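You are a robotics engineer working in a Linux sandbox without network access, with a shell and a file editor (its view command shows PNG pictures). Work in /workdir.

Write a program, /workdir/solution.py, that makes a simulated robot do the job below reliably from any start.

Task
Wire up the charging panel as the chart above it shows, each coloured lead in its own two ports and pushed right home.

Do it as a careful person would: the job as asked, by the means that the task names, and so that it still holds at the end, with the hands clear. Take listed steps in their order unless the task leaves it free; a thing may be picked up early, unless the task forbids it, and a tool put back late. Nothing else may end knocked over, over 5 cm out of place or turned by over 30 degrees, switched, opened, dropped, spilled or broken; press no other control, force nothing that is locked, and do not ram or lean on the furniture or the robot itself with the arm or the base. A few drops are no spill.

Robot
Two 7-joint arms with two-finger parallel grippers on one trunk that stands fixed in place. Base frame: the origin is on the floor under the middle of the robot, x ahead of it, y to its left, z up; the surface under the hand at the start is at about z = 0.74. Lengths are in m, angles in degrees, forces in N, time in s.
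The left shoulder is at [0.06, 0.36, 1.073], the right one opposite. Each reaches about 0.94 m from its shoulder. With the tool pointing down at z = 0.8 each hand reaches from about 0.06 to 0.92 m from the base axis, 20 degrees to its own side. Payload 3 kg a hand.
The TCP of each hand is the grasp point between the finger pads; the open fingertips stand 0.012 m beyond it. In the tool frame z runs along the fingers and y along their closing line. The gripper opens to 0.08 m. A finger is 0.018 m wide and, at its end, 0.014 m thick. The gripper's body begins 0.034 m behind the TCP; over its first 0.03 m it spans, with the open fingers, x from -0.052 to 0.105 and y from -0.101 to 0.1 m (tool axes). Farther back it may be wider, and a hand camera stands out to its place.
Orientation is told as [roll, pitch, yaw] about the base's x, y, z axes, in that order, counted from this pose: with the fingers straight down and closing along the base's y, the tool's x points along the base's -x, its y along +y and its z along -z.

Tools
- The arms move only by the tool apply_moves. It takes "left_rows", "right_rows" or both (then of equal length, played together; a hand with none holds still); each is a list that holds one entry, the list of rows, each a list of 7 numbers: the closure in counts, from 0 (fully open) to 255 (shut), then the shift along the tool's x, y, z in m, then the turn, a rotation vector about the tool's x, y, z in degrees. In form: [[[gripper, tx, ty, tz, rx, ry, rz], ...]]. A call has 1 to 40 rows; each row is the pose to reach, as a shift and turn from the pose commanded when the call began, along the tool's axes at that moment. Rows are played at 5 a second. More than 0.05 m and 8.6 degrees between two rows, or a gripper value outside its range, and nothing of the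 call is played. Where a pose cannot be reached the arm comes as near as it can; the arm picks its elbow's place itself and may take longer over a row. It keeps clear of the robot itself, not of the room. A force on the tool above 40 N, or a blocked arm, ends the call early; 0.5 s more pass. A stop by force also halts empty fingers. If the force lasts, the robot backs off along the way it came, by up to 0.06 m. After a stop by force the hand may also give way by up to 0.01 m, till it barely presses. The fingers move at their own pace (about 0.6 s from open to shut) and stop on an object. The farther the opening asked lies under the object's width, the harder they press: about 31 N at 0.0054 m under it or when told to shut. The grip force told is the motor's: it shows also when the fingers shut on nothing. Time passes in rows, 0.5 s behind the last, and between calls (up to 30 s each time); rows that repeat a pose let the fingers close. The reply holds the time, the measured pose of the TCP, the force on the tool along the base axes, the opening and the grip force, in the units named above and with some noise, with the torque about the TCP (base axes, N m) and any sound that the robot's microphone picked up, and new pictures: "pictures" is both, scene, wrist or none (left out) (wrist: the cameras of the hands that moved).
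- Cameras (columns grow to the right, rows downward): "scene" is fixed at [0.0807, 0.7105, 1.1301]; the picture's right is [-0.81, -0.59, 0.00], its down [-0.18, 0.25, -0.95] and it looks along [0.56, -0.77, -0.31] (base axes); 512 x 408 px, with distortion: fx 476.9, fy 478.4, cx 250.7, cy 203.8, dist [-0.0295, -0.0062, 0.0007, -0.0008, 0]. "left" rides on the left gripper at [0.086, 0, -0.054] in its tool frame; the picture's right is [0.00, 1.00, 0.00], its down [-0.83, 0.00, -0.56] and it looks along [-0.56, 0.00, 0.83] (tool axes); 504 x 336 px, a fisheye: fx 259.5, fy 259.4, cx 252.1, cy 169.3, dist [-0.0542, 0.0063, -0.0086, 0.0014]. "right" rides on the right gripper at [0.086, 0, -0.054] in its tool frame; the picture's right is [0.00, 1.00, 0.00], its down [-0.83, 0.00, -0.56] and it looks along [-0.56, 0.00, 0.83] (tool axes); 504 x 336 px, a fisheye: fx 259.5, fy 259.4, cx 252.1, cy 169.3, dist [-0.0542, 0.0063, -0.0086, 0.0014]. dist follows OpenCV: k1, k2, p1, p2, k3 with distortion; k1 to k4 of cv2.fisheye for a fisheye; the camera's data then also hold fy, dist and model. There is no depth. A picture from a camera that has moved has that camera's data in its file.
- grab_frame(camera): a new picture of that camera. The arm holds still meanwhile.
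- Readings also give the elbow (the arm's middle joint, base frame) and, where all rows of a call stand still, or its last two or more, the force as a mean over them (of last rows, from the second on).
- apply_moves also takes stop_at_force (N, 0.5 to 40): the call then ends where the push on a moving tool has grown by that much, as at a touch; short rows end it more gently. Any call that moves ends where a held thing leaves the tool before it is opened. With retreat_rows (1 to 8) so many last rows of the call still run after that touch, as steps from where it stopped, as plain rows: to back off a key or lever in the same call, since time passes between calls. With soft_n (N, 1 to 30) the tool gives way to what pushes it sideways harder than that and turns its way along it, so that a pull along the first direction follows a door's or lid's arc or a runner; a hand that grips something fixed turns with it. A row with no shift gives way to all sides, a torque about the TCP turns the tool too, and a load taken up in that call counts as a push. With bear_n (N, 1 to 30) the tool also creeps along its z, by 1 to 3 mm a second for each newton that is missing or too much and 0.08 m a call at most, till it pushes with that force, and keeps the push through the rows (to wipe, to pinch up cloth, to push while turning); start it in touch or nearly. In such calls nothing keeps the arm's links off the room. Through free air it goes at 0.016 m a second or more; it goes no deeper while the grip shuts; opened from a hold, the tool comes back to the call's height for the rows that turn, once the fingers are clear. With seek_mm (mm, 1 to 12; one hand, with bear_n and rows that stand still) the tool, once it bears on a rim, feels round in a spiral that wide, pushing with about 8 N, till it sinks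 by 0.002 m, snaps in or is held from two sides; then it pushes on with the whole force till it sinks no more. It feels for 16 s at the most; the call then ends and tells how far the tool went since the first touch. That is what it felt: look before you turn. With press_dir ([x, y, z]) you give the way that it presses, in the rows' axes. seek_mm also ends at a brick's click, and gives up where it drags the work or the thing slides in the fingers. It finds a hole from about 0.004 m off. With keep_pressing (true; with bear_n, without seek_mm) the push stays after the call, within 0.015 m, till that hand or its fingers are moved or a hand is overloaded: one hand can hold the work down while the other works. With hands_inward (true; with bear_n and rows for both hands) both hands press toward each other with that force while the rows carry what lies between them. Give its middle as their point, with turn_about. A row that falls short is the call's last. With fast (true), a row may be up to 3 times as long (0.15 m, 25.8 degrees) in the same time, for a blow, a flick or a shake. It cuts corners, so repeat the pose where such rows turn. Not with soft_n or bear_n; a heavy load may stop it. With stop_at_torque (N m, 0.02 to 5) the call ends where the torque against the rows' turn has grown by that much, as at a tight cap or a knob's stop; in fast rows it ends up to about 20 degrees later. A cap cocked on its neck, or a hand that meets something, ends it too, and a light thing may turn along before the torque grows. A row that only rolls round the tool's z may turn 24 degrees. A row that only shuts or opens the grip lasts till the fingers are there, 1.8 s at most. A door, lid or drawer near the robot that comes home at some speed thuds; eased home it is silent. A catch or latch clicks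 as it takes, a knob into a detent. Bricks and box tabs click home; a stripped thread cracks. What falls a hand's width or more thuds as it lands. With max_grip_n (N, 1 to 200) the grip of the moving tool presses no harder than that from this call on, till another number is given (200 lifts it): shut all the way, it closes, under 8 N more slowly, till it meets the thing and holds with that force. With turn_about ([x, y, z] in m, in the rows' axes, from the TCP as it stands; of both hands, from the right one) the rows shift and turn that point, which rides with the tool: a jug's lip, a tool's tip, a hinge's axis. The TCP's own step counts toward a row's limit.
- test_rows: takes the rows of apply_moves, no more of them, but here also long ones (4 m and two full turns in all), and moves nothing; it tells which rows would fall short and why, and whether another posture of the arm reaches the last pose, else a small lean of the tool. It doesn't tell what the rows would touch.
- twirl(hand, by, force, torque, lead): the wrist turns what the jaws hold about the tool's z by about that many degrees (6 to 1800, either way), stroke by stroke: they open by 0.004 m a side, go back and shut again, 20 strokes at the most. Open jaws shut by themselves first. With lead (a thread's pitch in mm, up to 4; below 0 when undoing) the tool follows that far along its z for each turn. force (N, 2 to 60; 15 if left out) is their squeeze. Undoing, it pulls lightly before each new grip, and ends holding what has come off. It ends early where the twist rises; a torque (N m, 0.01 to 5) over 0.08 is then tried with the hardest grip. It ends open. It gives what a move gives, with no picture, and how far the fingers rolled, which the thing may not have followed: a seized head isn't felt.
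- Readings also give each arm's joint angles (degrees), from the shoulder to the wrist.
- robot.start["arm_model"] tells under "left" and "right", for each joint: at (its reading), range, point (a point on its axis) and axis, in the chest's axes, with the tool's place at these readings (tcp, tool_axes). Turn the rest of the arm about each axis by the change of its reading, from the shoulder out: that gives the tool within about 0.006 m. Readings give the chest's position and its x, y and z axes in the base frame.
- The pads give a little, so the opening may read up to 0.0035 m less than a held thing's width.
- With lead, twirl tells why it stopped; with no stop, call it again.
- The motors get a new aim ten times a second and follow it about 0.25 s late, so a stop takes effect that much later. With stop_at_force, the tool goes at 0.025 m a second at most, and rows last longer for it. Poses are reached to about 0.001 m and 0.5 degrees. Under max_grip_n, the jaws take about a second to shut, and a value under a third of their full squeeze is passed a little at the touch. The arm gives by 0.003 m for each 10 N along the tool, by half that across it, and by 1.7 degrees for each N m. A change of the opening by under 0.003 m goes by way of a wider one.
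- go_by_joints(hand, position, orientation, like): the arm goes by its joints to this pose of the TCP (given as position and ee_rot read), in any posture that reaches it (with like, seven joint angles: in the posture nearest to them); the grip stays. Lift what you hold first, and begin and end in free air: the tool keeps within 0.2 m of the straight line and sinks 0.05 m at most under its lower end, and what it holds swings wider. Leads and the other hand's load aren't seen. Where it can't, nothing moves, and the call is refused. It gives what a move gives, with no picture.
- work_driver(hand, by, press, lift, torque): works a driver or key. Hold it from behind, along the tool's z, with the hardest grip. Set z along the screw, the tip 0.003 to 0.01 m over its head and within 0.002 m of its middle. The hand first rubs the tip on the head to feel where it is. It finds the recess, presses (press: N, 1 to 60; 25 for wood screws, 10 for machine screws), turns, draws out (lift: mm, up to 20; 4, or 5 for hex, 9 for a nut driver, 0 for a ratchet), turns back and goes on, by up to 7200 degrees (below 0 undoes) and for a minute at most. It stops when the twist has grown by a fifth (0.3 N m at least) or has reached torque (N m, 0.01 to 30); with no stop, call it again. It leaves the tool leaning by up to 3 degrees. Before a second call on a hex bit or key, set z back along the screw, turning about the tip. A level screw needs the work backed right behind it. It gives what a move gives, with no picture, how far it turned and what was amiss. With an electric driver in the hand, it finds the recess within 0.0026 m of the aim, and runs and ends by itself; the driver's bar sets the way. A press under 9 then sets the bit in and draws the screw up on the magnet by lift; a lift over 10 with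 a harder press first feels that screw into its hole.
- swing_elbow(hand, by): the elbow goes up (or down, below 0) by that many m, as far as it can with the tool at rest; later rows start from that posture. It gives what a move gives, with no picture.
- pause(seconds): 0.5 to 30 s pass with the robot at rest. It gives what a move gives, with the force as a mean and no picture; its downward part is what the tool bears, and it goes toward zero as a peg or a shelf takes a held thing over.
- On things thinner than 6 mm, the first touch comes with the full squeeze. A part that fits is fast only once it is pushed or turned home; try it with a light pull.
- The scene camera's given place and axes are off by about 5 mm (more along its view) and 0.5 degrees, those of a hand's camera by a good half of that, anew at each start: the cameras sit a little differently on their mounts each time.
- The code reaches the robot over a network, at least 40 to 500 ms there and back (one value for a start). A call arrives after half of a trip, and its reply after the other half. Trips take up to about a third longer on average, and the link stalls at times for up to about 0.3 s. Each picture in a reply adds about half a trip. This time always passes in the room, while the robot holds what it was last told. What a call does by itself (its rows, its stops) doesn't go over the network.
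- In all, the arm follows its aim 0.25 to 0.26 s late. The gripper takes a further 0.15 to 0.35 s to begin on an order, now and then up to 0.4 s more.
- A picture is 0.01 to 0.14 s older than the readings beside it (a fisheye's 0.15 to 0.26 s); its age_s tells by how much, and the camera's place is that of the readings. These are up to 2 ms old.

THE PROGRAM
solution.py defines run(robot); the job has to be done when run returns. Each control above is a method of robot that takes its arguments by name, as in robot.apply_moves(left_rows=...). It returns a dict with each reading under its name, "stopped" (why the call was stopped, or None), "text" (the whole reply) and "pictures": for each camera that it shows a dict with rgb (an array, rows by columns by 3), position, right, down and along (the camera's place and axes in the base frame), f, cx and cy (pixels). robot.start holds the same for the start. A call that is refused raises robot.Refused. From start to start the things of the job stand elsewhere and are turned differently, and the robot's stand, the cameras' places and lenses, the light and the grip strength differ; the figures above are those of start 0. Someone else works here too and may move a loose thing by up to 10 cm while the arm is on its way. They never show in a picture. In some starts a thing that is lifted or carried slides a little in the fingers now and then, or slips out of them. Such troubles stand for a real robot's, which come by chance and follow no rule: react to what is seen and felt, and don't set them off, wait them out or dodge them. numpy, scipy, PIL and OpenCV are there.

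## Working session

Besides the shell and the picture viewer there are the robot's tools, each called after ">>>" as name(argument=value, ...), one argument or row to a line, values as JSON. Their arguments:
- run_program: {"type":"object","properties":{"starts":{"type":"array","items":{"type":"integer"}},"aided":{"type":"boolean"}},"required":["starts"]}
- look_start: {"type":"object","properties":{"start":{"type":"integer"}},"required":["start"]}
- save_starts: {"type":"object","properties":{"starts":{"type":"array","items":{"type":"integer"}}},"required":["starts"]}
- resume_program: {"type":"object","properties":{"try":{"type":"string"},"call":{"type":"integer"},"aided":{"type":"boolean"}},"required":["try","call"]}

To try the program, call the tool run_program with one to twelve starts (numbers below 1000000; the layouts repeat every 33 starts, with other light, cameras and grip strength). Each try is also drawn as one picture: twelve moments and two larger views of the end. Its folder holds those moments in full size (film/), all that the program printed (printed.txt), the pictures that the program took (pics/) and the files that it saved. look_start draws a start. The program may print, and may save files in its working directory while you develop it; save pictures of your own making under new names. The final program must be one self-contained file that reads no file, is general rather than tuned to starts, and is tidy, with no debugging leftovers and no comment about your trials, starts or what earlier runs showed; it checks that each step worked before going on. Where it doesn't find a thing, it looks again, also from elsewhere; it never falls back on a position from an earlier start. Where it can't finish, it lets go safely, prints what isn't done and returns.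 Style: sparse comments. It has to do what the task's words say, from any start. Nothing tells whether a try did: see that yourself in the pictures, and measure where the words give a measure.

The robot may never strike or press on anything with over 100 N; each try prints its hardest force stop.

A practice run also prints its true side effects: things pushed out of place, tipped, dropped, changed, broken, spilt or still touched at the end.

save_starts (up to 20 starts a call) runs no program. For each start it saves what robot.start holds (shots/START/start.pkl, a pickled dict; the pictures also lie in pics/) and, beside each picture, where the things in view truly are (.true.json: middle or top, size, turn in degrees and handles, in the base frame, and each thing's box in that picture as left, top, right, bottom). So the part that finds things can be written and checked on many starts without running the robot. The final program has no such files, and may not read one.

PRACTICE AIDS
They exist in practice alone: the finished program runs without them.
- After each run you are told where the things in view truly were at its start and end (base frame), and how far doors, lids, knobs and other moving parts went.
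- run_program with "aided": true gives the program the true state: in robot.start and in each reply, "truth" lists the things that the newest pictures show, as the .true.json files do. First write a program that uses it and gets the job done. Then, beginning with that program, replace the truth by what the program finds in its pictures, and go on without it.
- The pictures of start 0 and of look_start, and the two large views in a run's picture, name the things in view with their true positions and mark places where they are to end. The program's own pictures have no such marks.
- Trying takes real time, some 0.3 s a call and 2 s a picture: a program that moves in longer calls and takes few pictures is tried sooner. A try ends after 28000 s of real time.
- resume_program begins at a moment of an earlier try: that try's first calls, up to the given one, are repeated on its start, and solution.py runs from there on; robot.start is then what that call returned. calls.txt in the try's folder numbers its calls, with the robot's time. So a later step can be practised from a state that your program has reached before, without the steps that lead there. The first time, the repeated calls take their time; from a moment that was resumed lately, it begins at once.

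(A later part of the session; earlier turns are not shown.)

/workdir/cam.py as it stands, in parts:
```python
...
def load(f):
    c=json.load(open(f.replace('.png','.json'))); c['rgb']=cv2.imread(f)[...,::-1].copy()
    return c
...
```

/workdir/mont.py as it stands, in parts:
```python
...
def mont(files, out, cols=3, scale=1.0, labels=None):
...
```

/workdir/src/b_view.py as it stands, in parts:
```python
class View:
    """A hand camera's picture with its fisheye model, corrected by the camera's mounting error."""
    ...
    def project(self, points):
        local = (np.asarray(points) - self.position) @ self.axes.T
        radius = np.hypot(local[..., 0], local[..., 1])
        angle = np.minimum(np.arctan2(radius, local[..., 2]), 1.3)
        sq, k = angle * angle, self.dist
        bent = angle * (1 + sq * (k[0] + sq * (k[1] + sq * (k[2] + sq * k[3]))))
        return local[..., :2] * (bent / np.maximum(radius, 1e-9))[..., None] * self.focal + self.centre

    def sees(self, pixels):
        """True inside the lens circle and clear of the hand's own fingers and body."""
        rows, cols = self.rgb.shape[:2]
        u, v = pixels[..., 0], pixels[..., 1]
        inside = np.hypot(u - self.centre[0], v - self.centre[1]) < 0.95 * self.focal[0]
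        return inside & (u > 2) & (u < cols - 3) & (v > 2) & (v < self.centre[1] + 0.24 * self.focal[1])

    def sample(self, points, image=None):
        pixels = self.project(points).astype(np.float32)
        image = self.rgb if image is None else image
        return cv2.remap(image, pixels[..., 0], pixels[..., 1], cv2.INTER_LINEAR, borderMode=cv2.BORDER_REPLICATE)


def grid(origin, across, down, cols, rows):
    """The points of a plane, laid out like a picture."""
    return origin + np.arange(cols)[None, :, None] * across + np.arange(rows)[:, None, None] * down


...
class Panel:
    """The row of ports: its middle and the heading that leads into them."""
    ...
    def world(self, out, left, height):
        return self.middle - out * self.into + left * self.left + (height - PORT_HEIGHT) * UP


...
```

```bash
cd /workdir && ls && ls src exp runs && cat src/a_head.py && cat src/b_view.py
```

```text
cam.py
exp
mont.py
pics
runs
shots
solution.py
src
start0
t_cal.py
v
exp:
base.py
kin.py

runs:
003_start0
004_start0
005_start0
006_start0
006_start4
007_start0
007_start1
007_start10
007_start4

src:
a_head.py
b_view.py
"""Wires the charging panel as its chart shows: every lead into its two ports, pushed home."""
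from collections import namedtuple

import cv2
import numpy as np
from scipy.ndimage import maximum_filter
from scipy.optimize import least_squares, minimize
from scipy.spatial.transform import Rotation

HANDS = ("left", "right")
COLOURS = ("red", "blue", "yellow", "black")
UP = np.array([0.0, 0.0, 1.0])

# The panel: its ports along the face (from the middle of the row, leftmost first) and the chart behind it.
PORT_OFFSETS = np.array([0.2888, 0.2308, 0.1222, 0.0642, -0.0658, -0.1238, -0.2308, -0.2888])
PORT_RADIUS = 0.0105
PORT_HEIGHT = 0.046
CHART_DEPTH = 0.109

# A plug, along its axis from the middle of its body.
BODY_RADIUS = 0.0075
BODY_HALF = 0.016
SLEEVE_END = -0.026
PIN_END = 0.034


def unit(degrees):
    return np.array([np.cos(np.radians(degrees)), np.sin(np.radians(degrees)), 0.0])


def wrap(degrees):
    return (degrees + 180.0) % 360.0 - 180.0


def turn(axis, degrees):
    return Rotation.from_euler(axis, degrees, degrees=True).as_matrix()


class View:
    """A hand camera's picture with its fisheye model, corrected by the camera's mounting error."""

    def __init__(self, picture, hand, mount):
        self.hand = hand
        self.rgb = np.asarray(picture["rgb"], np.float32)
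        self.focal = np.array([picture["f"], picture["fy"]])
        self.centre = np.array([picture["cx"], picture["cy"]])
        self.dist = np.asarray(picture["dist"], float)
        left, _, right = np.linalg.svd(np.array([picture["right"], picture["down"], picture["along"]], float))
        self.given = np.asarray(picture["position"], float), left @ right
        self.remount(mount)

    def remount(self, mount):
        position, axes = self.given
        self.position = position + axes.T @ mount[:3]
        self.axes = Rotation.from_rotvec(mount[3:]).as_matrix() @ axes

    def project(self, points):
        local = (np.asarray(points) - self.position) @ self.axes.T
        radius = np.hypot(local[..., 0], local[..., 1])
        angle = np.minimum(np.arctan2(radius, local[..., 2]), 1.3)
        sq, k = angle * angle, self.dist
        bent = angle * (1 + sq * (k[0] + sq * (k[1] + sq * (k[2] + sq * k[3]))))
        return local[..., :2] * (bent / np.maximum(radius, 1e-9))[..., None] * self.focal + self.centre

    def sees(self, pixels):
        """True inside the lens circle and clear of the hand's own fingers and body."""
        rows, cols = self.rgb.shape[:2]
        u, v = pixels[..., 0], pixels[..., 1]
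        inside = np.hypot(u - self.centre[0], v - self.centre[1]) < 0.95 * self.focal[0]
        return inside & (u > 2) & (u < cols - 3) & (v > 2) & (v < self.centre[1] + 0.24 * self.focal[1])

    def sample(self, points, image=None):
        pixels = self.project(points).astype(np.float32)
        image = self.rgb if image is None else image
        return cv2.remap(image, pixels[..., 0], pixels[..., 1], cv2.INTER_LINEAR, borderMode=cv2.BORDER_REPLICATE)


def grid(origin, across, down, cols, rows):
    """The points of a plane, laid out like a picture."""
    return origin + np.arange(cols)[None, :, None] * across + np.arange(rows)[:, None, None] * down


def disc_response(rgb, radius):
    """How much each pixel looks like the middle of an evenly coloured disc (radius in pixels)."""
    level = np.log(rgb + 8.0)
    half = int(1.5 * radius) + 1
    r = np.hypot(*np.mgrid[-half:half + 1, -half:half + 1]) / radius
    means, spread = [], 0.0
    for inner, outer in ((0.35, 0.85), (1.15, 1.45)):
        ring = np.clip(np.minimum(r - inner, outer - r) * radius + 0.5, 0, 1).astype(np.float32)
        ring /= ring.sum()
        mean = cv2.filter2D(level, -1, ring)
        means.append(mean)
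        spread = spread + np.sqrt(np.maximum(cv2.filter2D(level * level, -1, ring) - mean * mean, 0).sum(2))
    contrast = np.linalg.norm(means[0] - means[1], axis=2)
    return contrast / (contrast + spread + 0.05)


class Panel:
    """The row of ports: its middle and the heading that leads into them."""

    def __init__(self, x, y, z, heading):
        self.middle = np.array([x, y, z])
        self.heading = heading
        self.into, self.left = unit(heading), unit(heading + 90)
        self.ports = self.middle + PORT_OFFSETS[:, None] * self.left
        self.bench = z - PORT_HEIGHT

    def local(self, points):
        """(distance in front of the face, distance to the left, height over the bench)"""
        d = np.asarray(points) - self.middle
        return np.stack([-d @ self.into, d @ self.left, d[..., 2] + PORT_HEIGHT], -1)

    def world(self, out, left, height):
        return self.middle - out * self.into + left * self.left + (height - PORT_HEIGHT) * UP


def search_panel(views):
    """Sweeps upright planes through the room for the one on which the eight ports line up."""
    step, cols, rows = 0.003, 400, 44
    shifts = np.round((PORT_OFFSETS[0] - PORT_OFFSETS) / step).astype(int)
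    best = (0.0, None)
    for heading in (0, -4, 4, -8, 8, -12, 12):
        for x in np.arange(0.62, 0.93, 0.01):
            plane = grid(np.array([x, 0, 0.85]) + 0.6 * unit(heading + 90), -step * unit(heading + 90), -step * UP,
                         cols, rows)
            found = [maximum_filter(disc_response(v.sample(plane), PORT_RADIUS / step), 3) * v.sees(v.project(plane))
                     for v in views]
            found = np.mean(np.square(found), axis=0)
            score = sum(found[:, s:cols - shifts[-1] + s] for s in shifts) / len(shifts)
            row, col = np.unravel_index(score.argmax(), score.shape)
            if score[row, col] > best[0]:
                best = score[row, col], Panel(*(plane[row, col] - PORT_OFFSETS[0] * unit(heading + 90)), heading)
        if best[0] > 0.3:
            break
    return best


def sight_ports(view, panel, within):
    """(view, port, pixel) for every empty port that shows near where it is expected."""
    step, half = 0.0005, 64
    angles = np.radians(np.arange(0, 360, 10))
    circle = PORT_RADIUS * (np.cos(angles)[:, None] * panel.left + np.sin(angles)[:, None] * UP)
    sightings = []
    for index, port in enumerate(panel.ports):
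        sight = port - view.position
        if not view.sees(view.project(port + 1.3 * circle)).all() or sight @ panel.into < 0.5 * np.linalg.norm(sight):
            continue
        patch = grid(port + half * step * (panel.left + UP), -step * panel.left, -step * UP, 2 * half + 1, 2 * half + 1)
        response = disc_response(view.sample(patch), PORT_RADIUS / step)
        near = np.linalg.norm(patch - port, axis=2) < within
        peak = np.unravel_index((response * near).argmax(), response.shape)
        if response[peak] < 0.5:
            continue

        def rim(shift, start=patch[peak]):
            middle = start + 0.001 * (shift[0] * panel.left + shift[1] * UP)
            inner, outer = view.sample(middle + np.array([0.88 * circle, 1.12 * circle]))
            return -np.linalg.norm((inner - outer).mean(0))

        shift = minimize(rim, [0, 0], method="Nelder-Mead",
                         options={"initial_simplex": [[0, 0], [1, 0], [0, 1]], "xatol": 0.03, "fatol": 1e-2}).x
        sightings.append((view, index, view.project(patch[peak] + 0.001 * (shift[0] * panel.left + shift[1] * UP))))
    return sightings


def adjust(sightings, panel, mounts):
    """Fits the panel's place and both cameras' mounting errors; returns them and the pixel errors."""
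    usual = np.tile([0.003] * 3 + [0.005] * 3, 2)
    views = {view for view, _, _ in sightings}

    def errors(values):
        ports = Panel(*values[:4]).ports
        for view in views:
            view.remount(values[4:].reshape(2, 6)[HANDS.index(view.hand)])
        misses = [(view.project(ports[index]) - pixel) / 0.3 for view, index, pixel in sightings]
        return np.concatenate(misses + [values[4:] / usual])

    start = np.concatenate([panel.middle, [panel.heading], *(mounts[hand] for hand in HANDS)])
    fit = least_squares(errors, start, loss="soft_l1", x_scale=np.concatenate([[0.003] * 3, [0.5], usual]))
    misses = 0.3 * np.linalg.norm(errors(fit.x)[:-12].reshape(-1, 2), axis=1)
    return Panel(*fit.x[:4]), dict(zip(HANDS, fit.x[4:].reshape(2, 6))), misses
```

```bash
cd /workdir && cat exp/base.py && cat exp/kin.py && cat t_cal.py && cat mont.py && cat solution.py && nproc && free -g
```

```text
import numpy as np, pickle, time
from scipy.spatial.transform import Rotation as Rot
R0=np.diag([-1.,1,-1])
def rot(ax,deg): return Rot.from_euler(ax,deg,degrees=True).as_matrix()
def ori(head,tilt,flip=False): return rot('z',head)@rot('y',-tilt)@R0@rot('z',180 if flip else 0)
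class Bot:
    def __init__(s,robot):
        s.r=robot; s.last=dict(robot.start); s.grip={'left':0,'right':0}; s.log=[]; s.loud=False
    def pose(s,h):
        return np.array(s.last[h+'_position'],float), Rot.from_euler('xyz',s.last[h+'_ee_rot'],degrees=True).as_matrix()@R0
    def take(s,res,tag=None):
        s.last.update({k:v for k,v in res.items()})
        s.log.append((tag,{k:v for k,v in res.items()}))
        return res
    def rows(s,h,way,step=0.04,turn=8.0,hold=0):
        p0,Ra=s.pose(h); p,R=p0,Ra; rows=[]
        for q,Q in way:
            q=np.array(q,float); Q=R if Q is None else Q
            rv=Rot.from_matrix(R.T@Q).as_rotvec()
            n=max(1,int(np.ceil(max(np.linalg.norm(q-p)/step,np.degrees(np.linalg.norm(rv))/turn))))
            for i in range(1,n+1):
                pi=p+(q-p)*i/n; Ri=R@Rot.from_rotvec(rv*i/n).as_matrix()
                rows.append([s.grip[h],*(Ra.T@(pi-p0)).tolist(),*Rot.from_matrix(Ra.T@Ri).as_rotvec(degrees=True).tolist()])
            p,R=q,Q
        return rows+[rows[-1]]*hold
    def go(s,h,p,R=None,step=0.04,turn=8.0,hold=1,tag=None,**kw):
        rows=s.rows(h,[(p,R)],step,turn,hold)
        if len(rows)>40:
            s.take(s.r.apply_moves(**{h+'_rows':[rows[:30]]}))
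            return s.go(h,p,R,step,turn,hold,tag,**kw)
        res=s.take(s.r.apply_moves(**{h+'_rows':[rows]},**kw),tag)
        q,Q=s.pose(h)
        e=0 if R is None else np.degrees(np.linalg.norm(Rot.from_matrix(Q.T@R).as_rotvec()))
        if s.loud: print(tag,h,res['time_s'],q,'%.1fmm %.1fdeg'%(1e3*np.linalg.norm(q-p),e),(res['stopped'] or '')[:60])
        return res
    def jaws(s,h,width,**kw):
        s.grip[h]=float(np.clip(255*(1-width/0.08),0,255))
        res=s.take(s.r.apply_moves(**{h+'_rows':[[[s.grip[h],0,0,0,0,0,0]]*3]},**kw),'jaws')
        pass
        return res
    def pic(s,c,tag=None):
        return s.take(s.r.grab_frame(camera=c),tag)
    def save(s):
        pickle.dump(s.log,open('log.pkl','wb'))
import pickle, numpy as np
from scipy.spatial.transform import Rotation as Rot
from scipy.optimize import least_squares
exec(open('/workdir/exp/base.py').read())
d=pickle.load(open('/workdir/shots/0/start.pkl','rb'))
m=d['arm_model']['left']
at=np.radians(m['at']); rng=np.radians(m['range']); pt=np.array(m['point'])+[0,0,1.073]; ax=np.array(m['axis']); tcp=np.array(m['tcp'])+[0,0,1.073]; TA=np.array(m['tool_axes']).T
def fk(q):
    R=np.eye(3); t=np.zeros(3); A=[];P=[]
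    for i in range(7):
        a=R@ax[i]; p=R@pt[i]+t; A.append(a);P.append(p)
        Q=Rot.from_rotvec(a*(q[i]-at[i])).as_matrix()
        R=Q@R; t=Q@(t-p)+p
    return R@tcp+t,R@TA,np.array(A),np.array(P)
def ik(p,R,q):
    q=q.copy()
    for it in range(60):
        x,Q,A,P=fk(q)
        e=np.r_[p-x,0.3*Rot.from_matrix(R@Q.T).as_rotvec()]
        if np.linalg.norm(e)<3e-4: return q
        J=np.r_[np.cross(A,x-P).T,0.3*A.T]
        for _ in range(2):
            dq=J.T@np.linalg.solve(J@J.T+1e-4*np.eye(6),e)
            bad=((q+dq<rng[:,0]+.03)&(dq<0))|((q+dq>rng[:,1]-.03)&(dq>0))
            if not bad.any(): break
            J[:,bad]=0
        q=np.clip(q+dq*min(1,0.3/np.abs(dq).max()),rng[:,0]+.03,rng[:,1]-.03)
    return None
for hd,T in ((0,28),(-40,28),(40,28),(-90,28),(90,28),(0,0)):
    print('head',hd,'tilt',T,' y from 0.5 to -0.3')
    for x in np.arange(0.80,0.39,-0.05):
        s=''
        for y in np.arange(0.5,-0.31,-0.05):
            q0=np.radians([np.degrees(np.arctan2(0.36-y,x-0.06)),40,0,115,0,10,0]); q0[6]=q0[0]+np.radians(hd)
            q=ik(np.array([x,y,0.755]),ori(hd,T),q0)
            s+='   .' if q is None else '%4d'%np.degrees(q[5])
        print('%.2f'%x,s)
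import pickle,time,sys
exec(open('src/a_head.py').read()+open('src/b_view.py').read())
np.set_printoptions(precision=2,suppress=True,linewidth=150)
res={}
for s,o in ((0,(0,0)),(4,(.05,-.1)),(1,(.05,-.05)),(10,(0,-.05))):
    L=pickle.load(open(f'runs/007_start{s}/log.pkl','rb'))
    V=[View(p,c,np.zeros(6)) for tag,r in L if tag=='cal' for c,p in r['pictures'].items()]
    t=time.time(); sc,P=search_panel(V[:2]); T=np.array([0.75+o[0],0.0727+o[1],0.786])
    print(s,'coarse %.2f'%sc,(P.middle-T)*1e3,P.heading,'%.1fs'%(time.time()-t))
    M={h:np.zeros(6) for h in HANDS}
    for vs,w in ((V[:2],0.012),(V,0.012),(V,0.004)):
        for v in V: v.remount(M[v.hand])
        S=[x for v in vs for x in sight_ports(v,P,w)]
        P,M,e=adjust(S,P,M)
        print('  n',len(S),'med %.2f max %.2f'%(np.median(e),e.max()),(P.middle-T)*1e3,'%.2f'%P.heading,M['left']*1e3,M['right']*1e3)
    out=[]
    for k in range(8):
        d=[]
        for v,i,px in S:
            if i==k:
                J=np.array([v.project(P.ports[k]+1e-3*a)-v.project(P.ports[k]) for a in (P.left,UP)]).T
                d.append(np.linalg.solve(J,px-v.project(P.ports[k])))
        out.append(np.median(d,0) if d else [0,0])
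    print(np.array(out).T,'%.1fs'%(time.time()-t))
    res[s]=(list(P.middle)+[P.heading],M)
pickle.dump(res,open('v/cal7.pkl','wb'))
import sys, cv2, numpy as np
def mont(files, out, cols=3, scale=1.0, labels=None):
    ims=[cv2.imread(f) if isinstance(f,str) else f for f in files]
    ims=[cv2.resize(i,None,fx=scale,fy=scale,interpolation=cv2.INTER_CUBIC if scale>1 else cv2.INTER_AREA) for i in ims]
    h=max(i.shape[0] for i in ims); w=max(i.shape[1] for i in ims)
    rows=(len(ims)+cols-1)//cols
    M=np.zeros((rows*h,cols*w,3),np.uint8)
    for k,i in enumerate(ims):
        if labels: cv2.putText(i,str(labels[k]),(3,14),0,0.5,(0,255,255),1)
        M[k//cols*h:k//cols*h+i.shape[0],k%cols*w:k%cols*w+i.shape[1]]=i
    cv2.imwrite(out,M)
if __name__=='__main__':
    mont(sys.argv[4:],sys.argv[1],int(sys.argv[2]),float(sys.argv[3]),[f.split('/')[-1] for f in sys.argv[4:]])
import numpy as np, pickle, time
from scipy.spatial.transform import Rotation as Rot
R0=np.diag([-1.,1,-1])
def rot(ax,deg): return Rot.from_euler(ax,deg,degrees=True).as_matrix()
def ori(head,tilt,flip=False): return rot('z',head)@rot('y',-tilt)@R0@rot('z',180 if flip else 0)
class Bot:
    def __init__(s,robot):
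        s.r=robot; s.last=dict(robot.start); s.grip={'left':0,'right':0}; s.log=[]; s.loud=False
    def pose(s,h):
        return np.array(s.last[h+'_position'],float), Rot.from_euler('xyz',s.last[h+'_ee_rot'],degrees=True).as_matrix()@R0
    def take(s,res,tag=None):
        s.last.update({k:v for k,v in res.items()})
        s.log.append((tag,{k:v for k,v in res.items()}))
        return res
    def rows(s,h,way,step=0.04,turn=8.0,hold=0):
        p0,Ra=s.pose(h); p,R=p0,Ra; rows=[]
        for q,Q in way:
            q=np.array(q,float); Q=R if Q is None else Q
            rv=Rot.from_matrix(R.T@Q).as_rotvec()
            n=max(1,int(np.ceil(max(np.linalg.norm(q-p)/step,np.degrees(np.linalg.norm(rv))/turn))))
            for i in range(1,n+1):
                pi=p+(q-p)*i/n; Ri=R@Rot.from_rotvec(rv*i/n).as_matrix()
                rows.append([s.grip[h],*(Ra.T@(pi-p0)).tolist(),*Rot.from_matrix(Ra.T@Ri).as_rotvec(degrees=True).tolist()])
            p,R=q,Q
        return rows+[rows[-1]]*hold
    def go(s,h,p,R=None,step=0.04,turn=8.0,hold=1,tag=None,**kw):
        rows=s.rows(h,[(p,R)],step,turn,hold)
        if len(rows)>40:
            s.take(s.r.apply_moves(**{h+'_rows':[rows[:30]]}))
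            return s.go(h,p,R,step,turn,hold,tag,**kw)
        res=s.take(s.r.apply_moves(**{h+'_rows':[rows]},**kw),tag)
        q,Q=s.pose(h)
        e=0 if R is None else np.degrees(np.linalg.norm(Rot.from_matrix(Q.T@R).as_rotvec()))
        if s.loud: print(tag,h,res['time_s'],q,'%.1fmm %.1fdeg'%(1e3*np.linalg.norm(q-p),e),(res['stopped'] or '')[:60])
        return res
    def jaws(s,h,width,**kw):
        s.grip[h]=float(np.clip(255*(1-width/0.08),0,255))
        res=s.take(s.r.apply_moves(**{h+'_rows':[[[s.grip[h],0,0,0,0,0,0]]*3]},**kw),'jaws')
        pass
        return res
    def pic(s,c,tag=None):
        return s.take(s.r.grab_frame(camera=c),tag)
    def save(s):
        pickle.dump(s.log,open('log.pkl','wb'))
def things(r):
    t=r.get('truth'); return t if isinstance(t,list) else t['things']
def run(robot):
    b=Bot(robot); T=28
    S={0.5685:(0,0,0),0.5122:(4,0.05,-0.1),0.5223:(1,0.05,-0.05),0.4987:(10,0,-0.05)}
    sid,ox,oy=S[min(S,key=lambda k:abs(k-robot.start['left_position'][0]))]; o=np.array([ox,oy,0])
    ports=[np.array([0.75,y,0.786])+o for y in (0.3615,0.3035,0.195,0.137,0.007,-0.051,-0.158,-0.216)]
    park={'left':[0.52,0.40,1.02],'right':[0.52,-0.40,1.02]}
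    for h,s in (('left',1),('right',-1)): b.go(h,[0.52,0.22*s,1.02],ori(0,35),pictures='wrist',tag='cal',hold=2)
    for h in park: b.go(h,park[h],ori(0,0))
    for h,y in (('left',0.22),('right',-0.08)):
        b.go(h,o+[0.62,y,0.87],ori(25,22),pictures='wrist',tag='cal',hold=2)
        b.go(h,o+[0.62,y,0.87],ori(-25,22),pictures='wrist',tag='cal',hold=2)
        b.go(h,o+[0.60,y,0.95],ori(0,0),pictures='wrist',tag='cal',hold=2)
        b.go(h,park[h],ori(0,0)); b.jaws(h,0.032)
    def plugs(col): return sorted([t for t in things(b.last) if t['name']==col+' banana plug'],key=lambda t:t['centre'][1])
    for col,h,i,k in [('red','left',-1,1 if sid!=4 else 2),('blue','right',0,6 if sid!=4 else 5)]:
        b.pic('scene'); t=plugs(col)[i]
        hd=(t['yaw'])%180-90; c=np.array(t['centre'])
        a=np.array([np.cos(np.radians(hd)),np.sin(np.radians(hd)),0])
        g=c-0.0215*a; g[2]=0.756
        b.go(h,g+[0,0,0.08]-0.02*a,ori(hd,T),pictures='wrist',tag='above')
        b.go(h,g+[0,0,0.012],ori(hd,T))
        b.go(h,g,ori(hd,T),step=0.004,hold=1,tag='at')
        b.jaws(h,0,pictures='wrist')
        b.go(h,g+[0,0,0.045],ori(hd,T),step=0.015,hold=0)
        p=ports[k]+[-0.028-0.018-0.012,0,0.008]
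        if sid==1:
            b.go(h,[g[0]-0.1,(g[1]+p[1])/2,0.80],ori(0,T),step=0.02,turn=5,hold=0,pictures='scene',tag='s')
            b.go(h,[g[0]-0.1,p[1],0.80],ori(0,T),step=0.02,turn=5,hold=0,pictures='scene',tag='s')
        elif sid==10:
            b.go(h,[g[0]-0.05,g[1],1.12],ori(0,T),step=0.02,turn=5,hold=3,pictures='scene',tag='s')
            b.go(h,[g[0]-0.05,p[1],1.12],ori(0,T),step=0.02,turn=5,hold=3)
            b.go(h,[g[0]-0.05,p[1],0.95],ori(0,T),step=0.02,turn=5,hold=3,pictures='scene',tag='s')
        else:
            b.go(h,[g[0],(g[1]+p[1])/2,0.80],ori(0,T),step=0.02,turn=5,hold=0,pictures='scene',tag='s')
            b.go(h,[min(g[0],p[0]-0.01),p[1],0.80],ori(0,T),step=0.02,turn=5,hold=0,pictures='scene',tag='s')
        b.go(h,p,ori(0,T),step=0.015,turn=5,pictures='wrist',tag='pre')
        R=b.pose(h)[1]
        r=b.take(robot.apply_moves(**{h+'_rows':[[[255,0,0,0,0,0,0]]*3]},bear_n=15,seek_mm=5,press_dir=(R.T@[1,0,0]).tolist()))
        print(col,[l[-30:] for l in r['text'].split('\n') if 'heard' in l or 'went' in l],r[h+'_position']-ports[k])
        b.jaws(h,0.032)
        p=b.pose(h)[0]
        b.go(h,p+[-0.01,0,0.06],step=0.02,hold=0)
        b.go(h,[0.58+o[0],p[1]+(-0.08 if col=='red' else 0.08),0.97],ori(0,0),pictures='wrist',tag='s',hold=2)
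        b.go(h,park[h],ori(0,0),pictures='scene',tag='s')
    b.save()
2
               total        used        free      shared  buff/cache   available
Mem:               3           0           3           0           0           3
Swap:              0           0           0
```

View /workdir/start0/pics/000_scene.png

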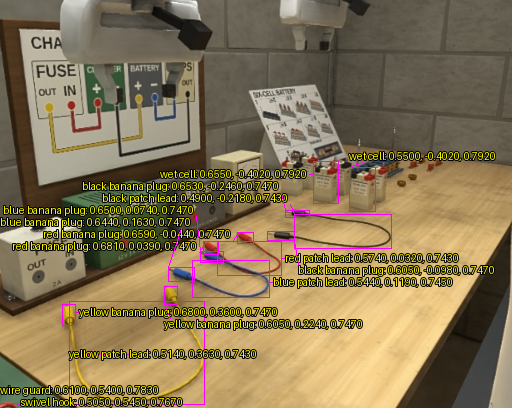

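```bash
cd /workdir && ls runs/007_start0 runs/007_start0/pics && cat runs/007_start0/calls.txt | head -60 && python3 mont.py v/m.png 3 1 runs/007_start0/pics/*{left,right}.png 2>&1 | tail -1; cat shots/0/pics/000_scene.true.json | head -c 2500
```

```text
runs/007_start0:
calls.txt
film
film.png
log.pkl
pics
printed.txt
solution.py

runs/007_start0/pics:
000_left.json
000_left.png
000_right.json
000_right.png
000_scene.json
000_scene.png
001_left.json
001_left.png
002_right.json
002_right.png
006_left.json
006_left.png
007_left.json
007_left.png
009_left.json
009_left.png
013_right.json
013_right.png
014_right.json
014_right.png
016_right.json
016_right.png
020_scene.json
020_scene.png
021_left.json
021_left.png
025_left.json
025_left.png
027_scene.json
027_scene.png
028_scene.json
028_scene.png
029_left.json
029_left.png
034_left.json
034_left.png
035_scene.json
035_scene.png
036_scene.json
036_scene.png
037_right.json
037_right.png
041_right.json
041_right.png
044_scene.json
044_scene.png
045_scene.json
045_scene.png
046_right.json
046_right.png
051_right.json
051_right.png
053_scene.json
053_scene.png
1 2.0 s apply_moves
2 4.0 s apply_moves
3 5.9 s apply_moves
4 7.8 s apply_moves
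5 10.2 s apply_moves
6 12.6 s apply_moves
7 14.6 s apply_moves
8 16.7 s apply_moves
9 18.5 s apply_moves
10 21.5 s apply_moves
11 23.9 s apply_moves
12 26.2 s apply_moves
13 29.0 s apply_moves
14 31.0 s apply_moves
15 31.1 s grab_frame
16 34.2 s apply_moves
17 35.5 s apply_moves
18 36.9 s apply_moves
19 38.5 s apply_moves
20 39.7 s apply_moves
21 41.7 s apply_moves
22 43.8 s apply_moves
23 45.2 s apply_moves
24 53.3 s apply_moves
25 54.9 s apply_moves
26 56.3 s apply_moves
27 58.3 s apply_moves
28 60.1 s apply_moves
29 60.3 s grab_frame
30 64.7 s apply_moves
31 66.1 s apply_moves
32 67.7 s apply_moves
33 69.3 s apply_moves
34 71.3 s apply_moves
35 73.3 s apply_moves
36 75.3 s apply_moves
37 77.2 s apply_moves
38 97.2 s apply_moves
39 99.3 s apply_moves
40 100.7 s apply_moves
41 102.7 s apply_moves
42 105.3 s apply_moves
{"time_s": 0.0, "things": [{"name": "red patch lead", "centre": [0.574, 0.032, 0.743], "corners": [[0.525, 0.02, 0.742], [0.628, -0.033, 0.747], [0.651, 0.051, 0.747], [0.546, 0.076, 0.742]], "top_z": 0.747, "box": [217, 241, 281, 275]}, {"name": "red banana plug", "centre": [0.681, 0.039, 0.747], "size": [0.015, 0.015, 0.05], "yaw": 69.0, "tilt": 90, "foot_top_z": [0.74, 0.755], "box": [203, 241, 218, 254]}, {"name": "red banana plug", "centre": [0.659, -0.044, 0.747], "size": [0.015, 0.015, 0.05], "yaw": 70.0, "tilt": 90, "foot_top_z": [0.74, 0.755], "box": [237, 232, 253, 243]}, {"name": "yellow patch lead", "centre": [0.514, 0.363, 0.743], "corners": [[0.435, 0.342, 0.742], [0.576, 0.24, 0.747], [0.651, 0.376, 0.747], [0.49, 0.44, 0.742]], "top_z": 0.747, "box": [69, 301, 204, 404]}, {"name": "yellow banana plug", "centre": [0.68, 0.36, 0.747], "size": [0.015, 0.015, 0.05], "yaw": 61.0, "tilt": 90, "foot_top_z": [0.739, 0.755], "box": [62, 304, 75, 325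]}, {"name": "yellow banana plug", "centre": [0.605, 0.224, 0.747], "size": [0.015, 0.015, 0.05], "yaw": 61.0, "tilt": 90, "foot_top_z": [0.739, 0.755], "box": [164, 286, 177, 304]}, {"name": "blue patch lead", "centre": [0.544, 0.119, 0.745], "corners": [[0.5, 0.148, 0.742], [0.501, 0.092, 0.745], [0.617, 0.076, 0.747], [0.611, 0.163, 0.747]], "top_z": 0.747, "box": [192, 260, 269, 297]}, {"name": "blue banana plug", "centre": [0.644, 0.163, 0.747], "size": [0.015, 0.015, 0.05], "yaw": 90.0, "tilt": 90, "foot_top_z": [0.739, 0.755], "box": [168, 267, 194, 281]}, {"name": "blue banana plug", "centre": [0.65, 0.074, 0.747], "size": [0.015, 0.015, 0.05], "yaw": 86.0, "tilt": 90, "foot_top_z": [0.739, 0.756], "box": [200, 251, 223, 262]}, {"name": "black patch lead", "centre": [0.49, -0.218, 0.743], "corners": [[0.414, -0.187, 0.742], [0.452, -0.289, 0.742], [0.622, -0.256, 0.747], [0.574, -0.108, 0.747]], "top_z": 0.747, "box": [294, 214, 391, 248]}, {"name": "black banana plug", "centre": [0.605, -0.098, 0.747], "size": [0.015, 0.015, 0.05], "yaw": 108.0, "tilt": 90, "foot_top_z": [0.739, 0.755], "box": [267, 231, 294, 240]}, {"name": "black banana plug", "centre": [0.653, -0.246, 0.747], "size": [0.015, 0.015, 0.05], "yaw": 108.0, "tilt": 90, "foot_top_z": [0.739, 0.755], "box": [285, 210, 309, 217]}, {"name": "wire guard", "centre": [0.61, 0.54, 0.783], "size": [0.057, 0.057, 0.087], "yaw": 90.0, "tilt": 0, "foot_top_z": [0.74, 0.827], "box": [-13, 376, -7, 404]}, {"name": "swivel hook", "centre": [0.505
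```

View /workdir/v/m.png

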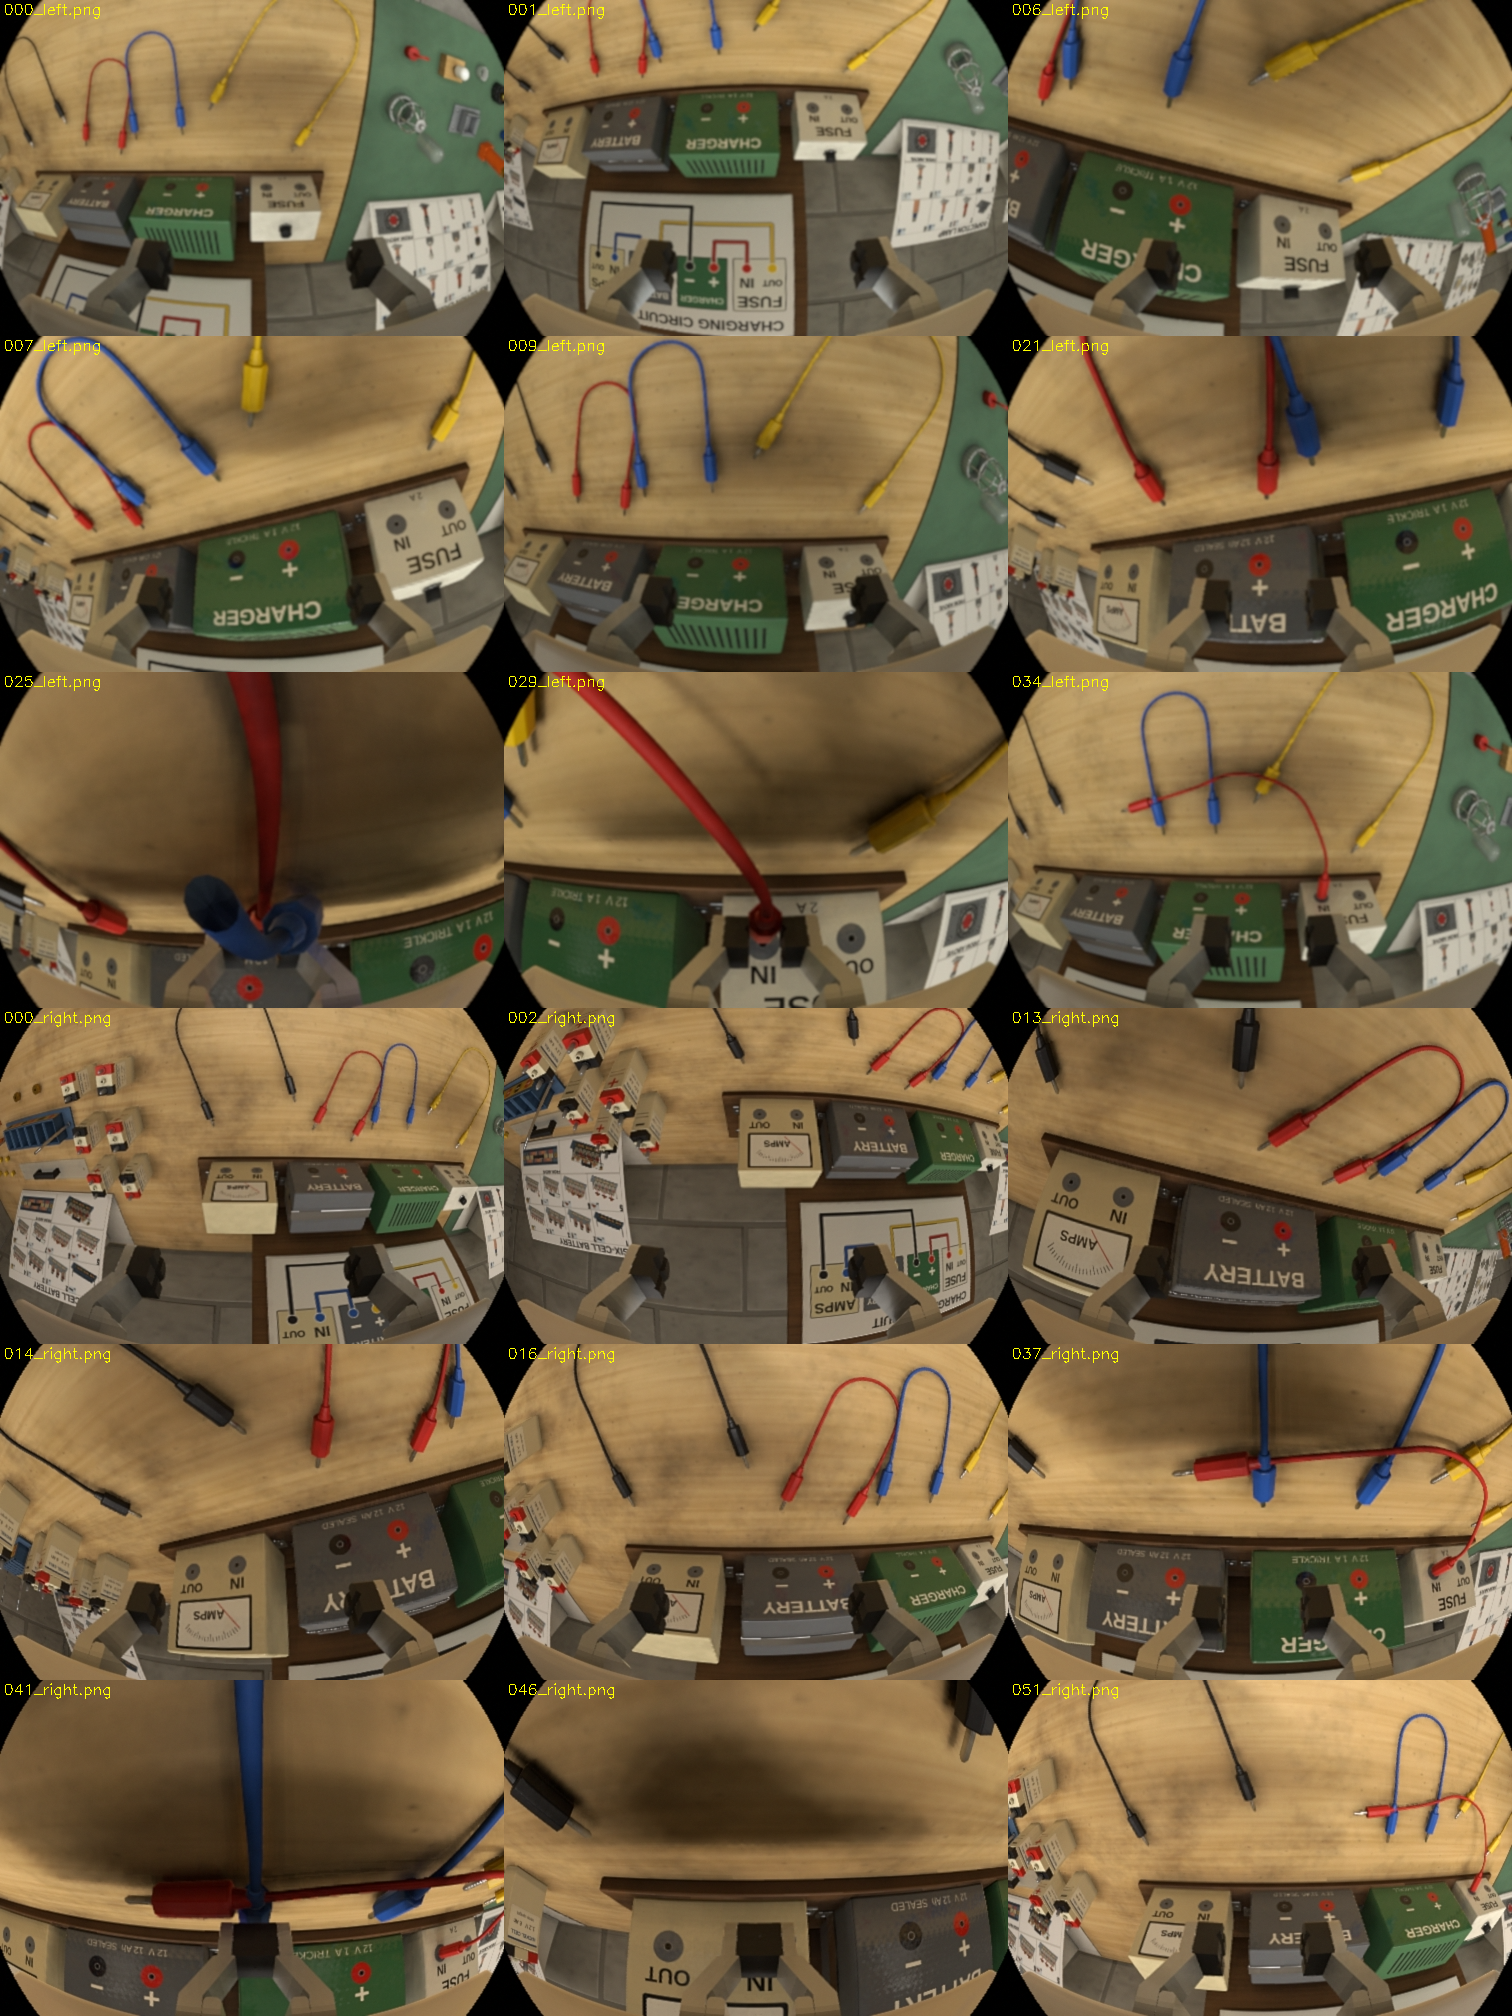

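```bash
cd /workdir && python3 - <<'E'
import glob,cv2
from mont import mont
fs=sorted(glob.glob('runs/007_start10/pics/*scene.png'))[1:]
ims=[cv2.imread(f)[60:400,20:460].copy() for f in fs]
w=sorted(glob.glob('runs/007_start10/pics/*left.png'))[-1:]+sorted(glob.glob('runs/007_start10/pics/*right.png'))[-1:]
mont([ims[i] for i in (1,2,3,5,6,7) if i<len(ims)]+[cv2.imread(f) for f in w],'v/m.png',4,0.8)
print(fs)
E
```

```text
['runs/007_start10/pics/020_scene.png', 'runs/007_start10/pics/027_scene.png', 'runs/007_start10/pics/029_scene.png', 'runs/007_start10/pics/037_scene.png', 'runs/007_start10/pics/038_scene.png', 'runs/007_start10/pics/045_scene.png', 'runs/007_start10/pics/047_scene.png', 'runs/007_start10/pics/054_scene.png']
```

View /workdir/v/m.png

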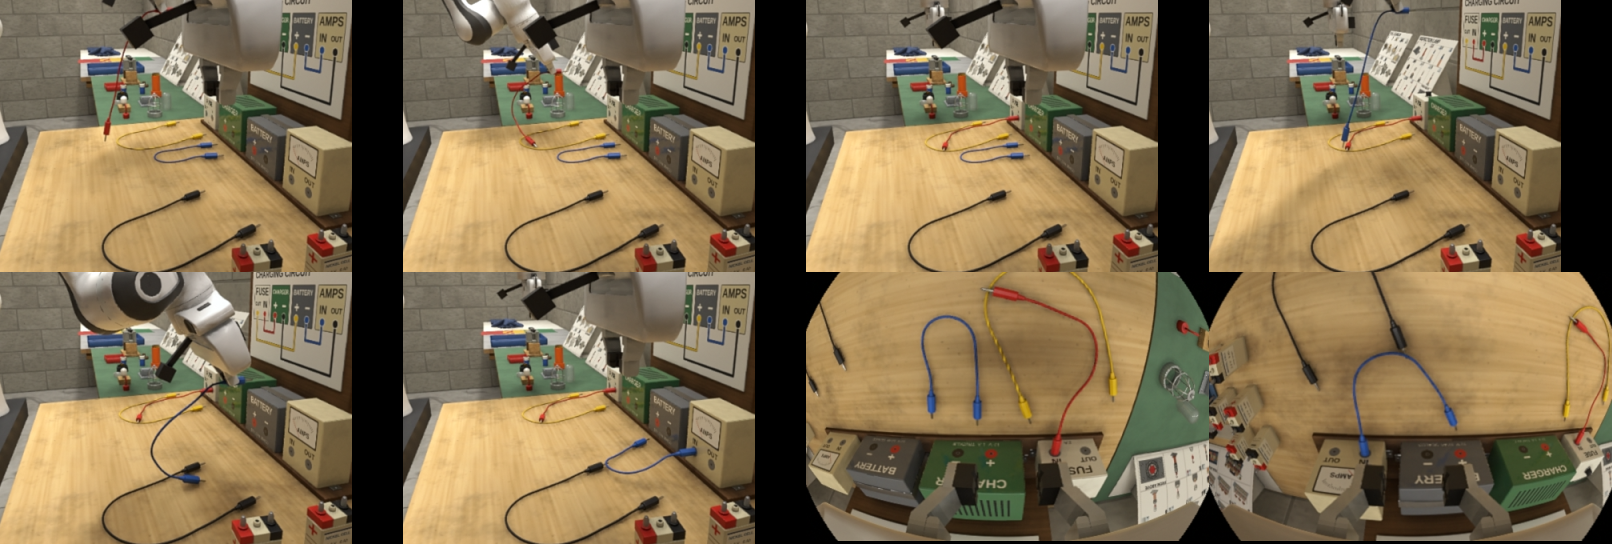

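```bash
cd /workdir && cat > dev.py <<'E'
import pickle,json,glob,sys,time
import numpy as np, cv2
from mont import mont
np.set_printoptions(precision=3,suppress=True,linewidth=160)
def source(parts='abcdefgh'):
    return ''.join(open(f).read() for f in sorted(glob.glob('/workdir/src/*.py')) if f.split('/')[-1][0] in parts)
def start_truth(s):
    T={}
    for c in ('scene','left','right'):
        for t in json.load(open(f'/workdir/shots/{s}/pics/000_{c}.true.json'))['things']:
            T[(t['name'],tuple(t['centre']))]=t
    return list(T.values())
def stand(things):
    for t in things:
        if t['name']=='wire guard': return np.array([t['centre'][0]-0.61,t['centre'][1]-0.54,0])
    c=[t['centre'] for t in things if t['name']=='wet cell']
    c=min([p for p in c if p[1]>max(q[1] for q in c)-0.01],key=lambda p:p[0])
    return np.array([round((c[0]-0.55)/0.05)*0.05,round((c[1]+0.402)/0.05)*0.05,0])
E
python3 - <<'E'
from dev import *
exec(source('ab'))
ims=[]
for s in range(0,16):
    d=pickle.load(open(f'shots/{s}/start.pkl','rb')); T=start_truth(s); o=stand(T)
    P=Panel(*(np.array([0.75,0.0735,0.786])+o),0)
    G=grid(P.world(-0.02,0.5,0.005),-0.002*P.left,-0.002*P.into,500,250)
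    acc=0;w=0
    for h in HANDS:
        v=View(d['pictures'][h],h,np.zeros(6)); k=v.sees(v.project(G))/np.linalg.norm(G-v.position,axis=2)**16
        acc=acc+v.sample(G)*k[...,None]; w=w+k
    ims.append((acc/(w[...,None]+1e-9)).astype(np.uint8)[...,::-1].copy())
mont(ims,'v/m.png',4,0.9,list(range(33)))
E
```

```text
Traceback (most recent call last):
  File "<stdin>", line 5, in <module>
  File "/workdir/dev.py", line 17, in stand
    c=min([p for p in c if p[1]>max(q[1] for q in c)-0.01],key=lambda p:p[0])
ValueError: min() iterable argument is empty
```

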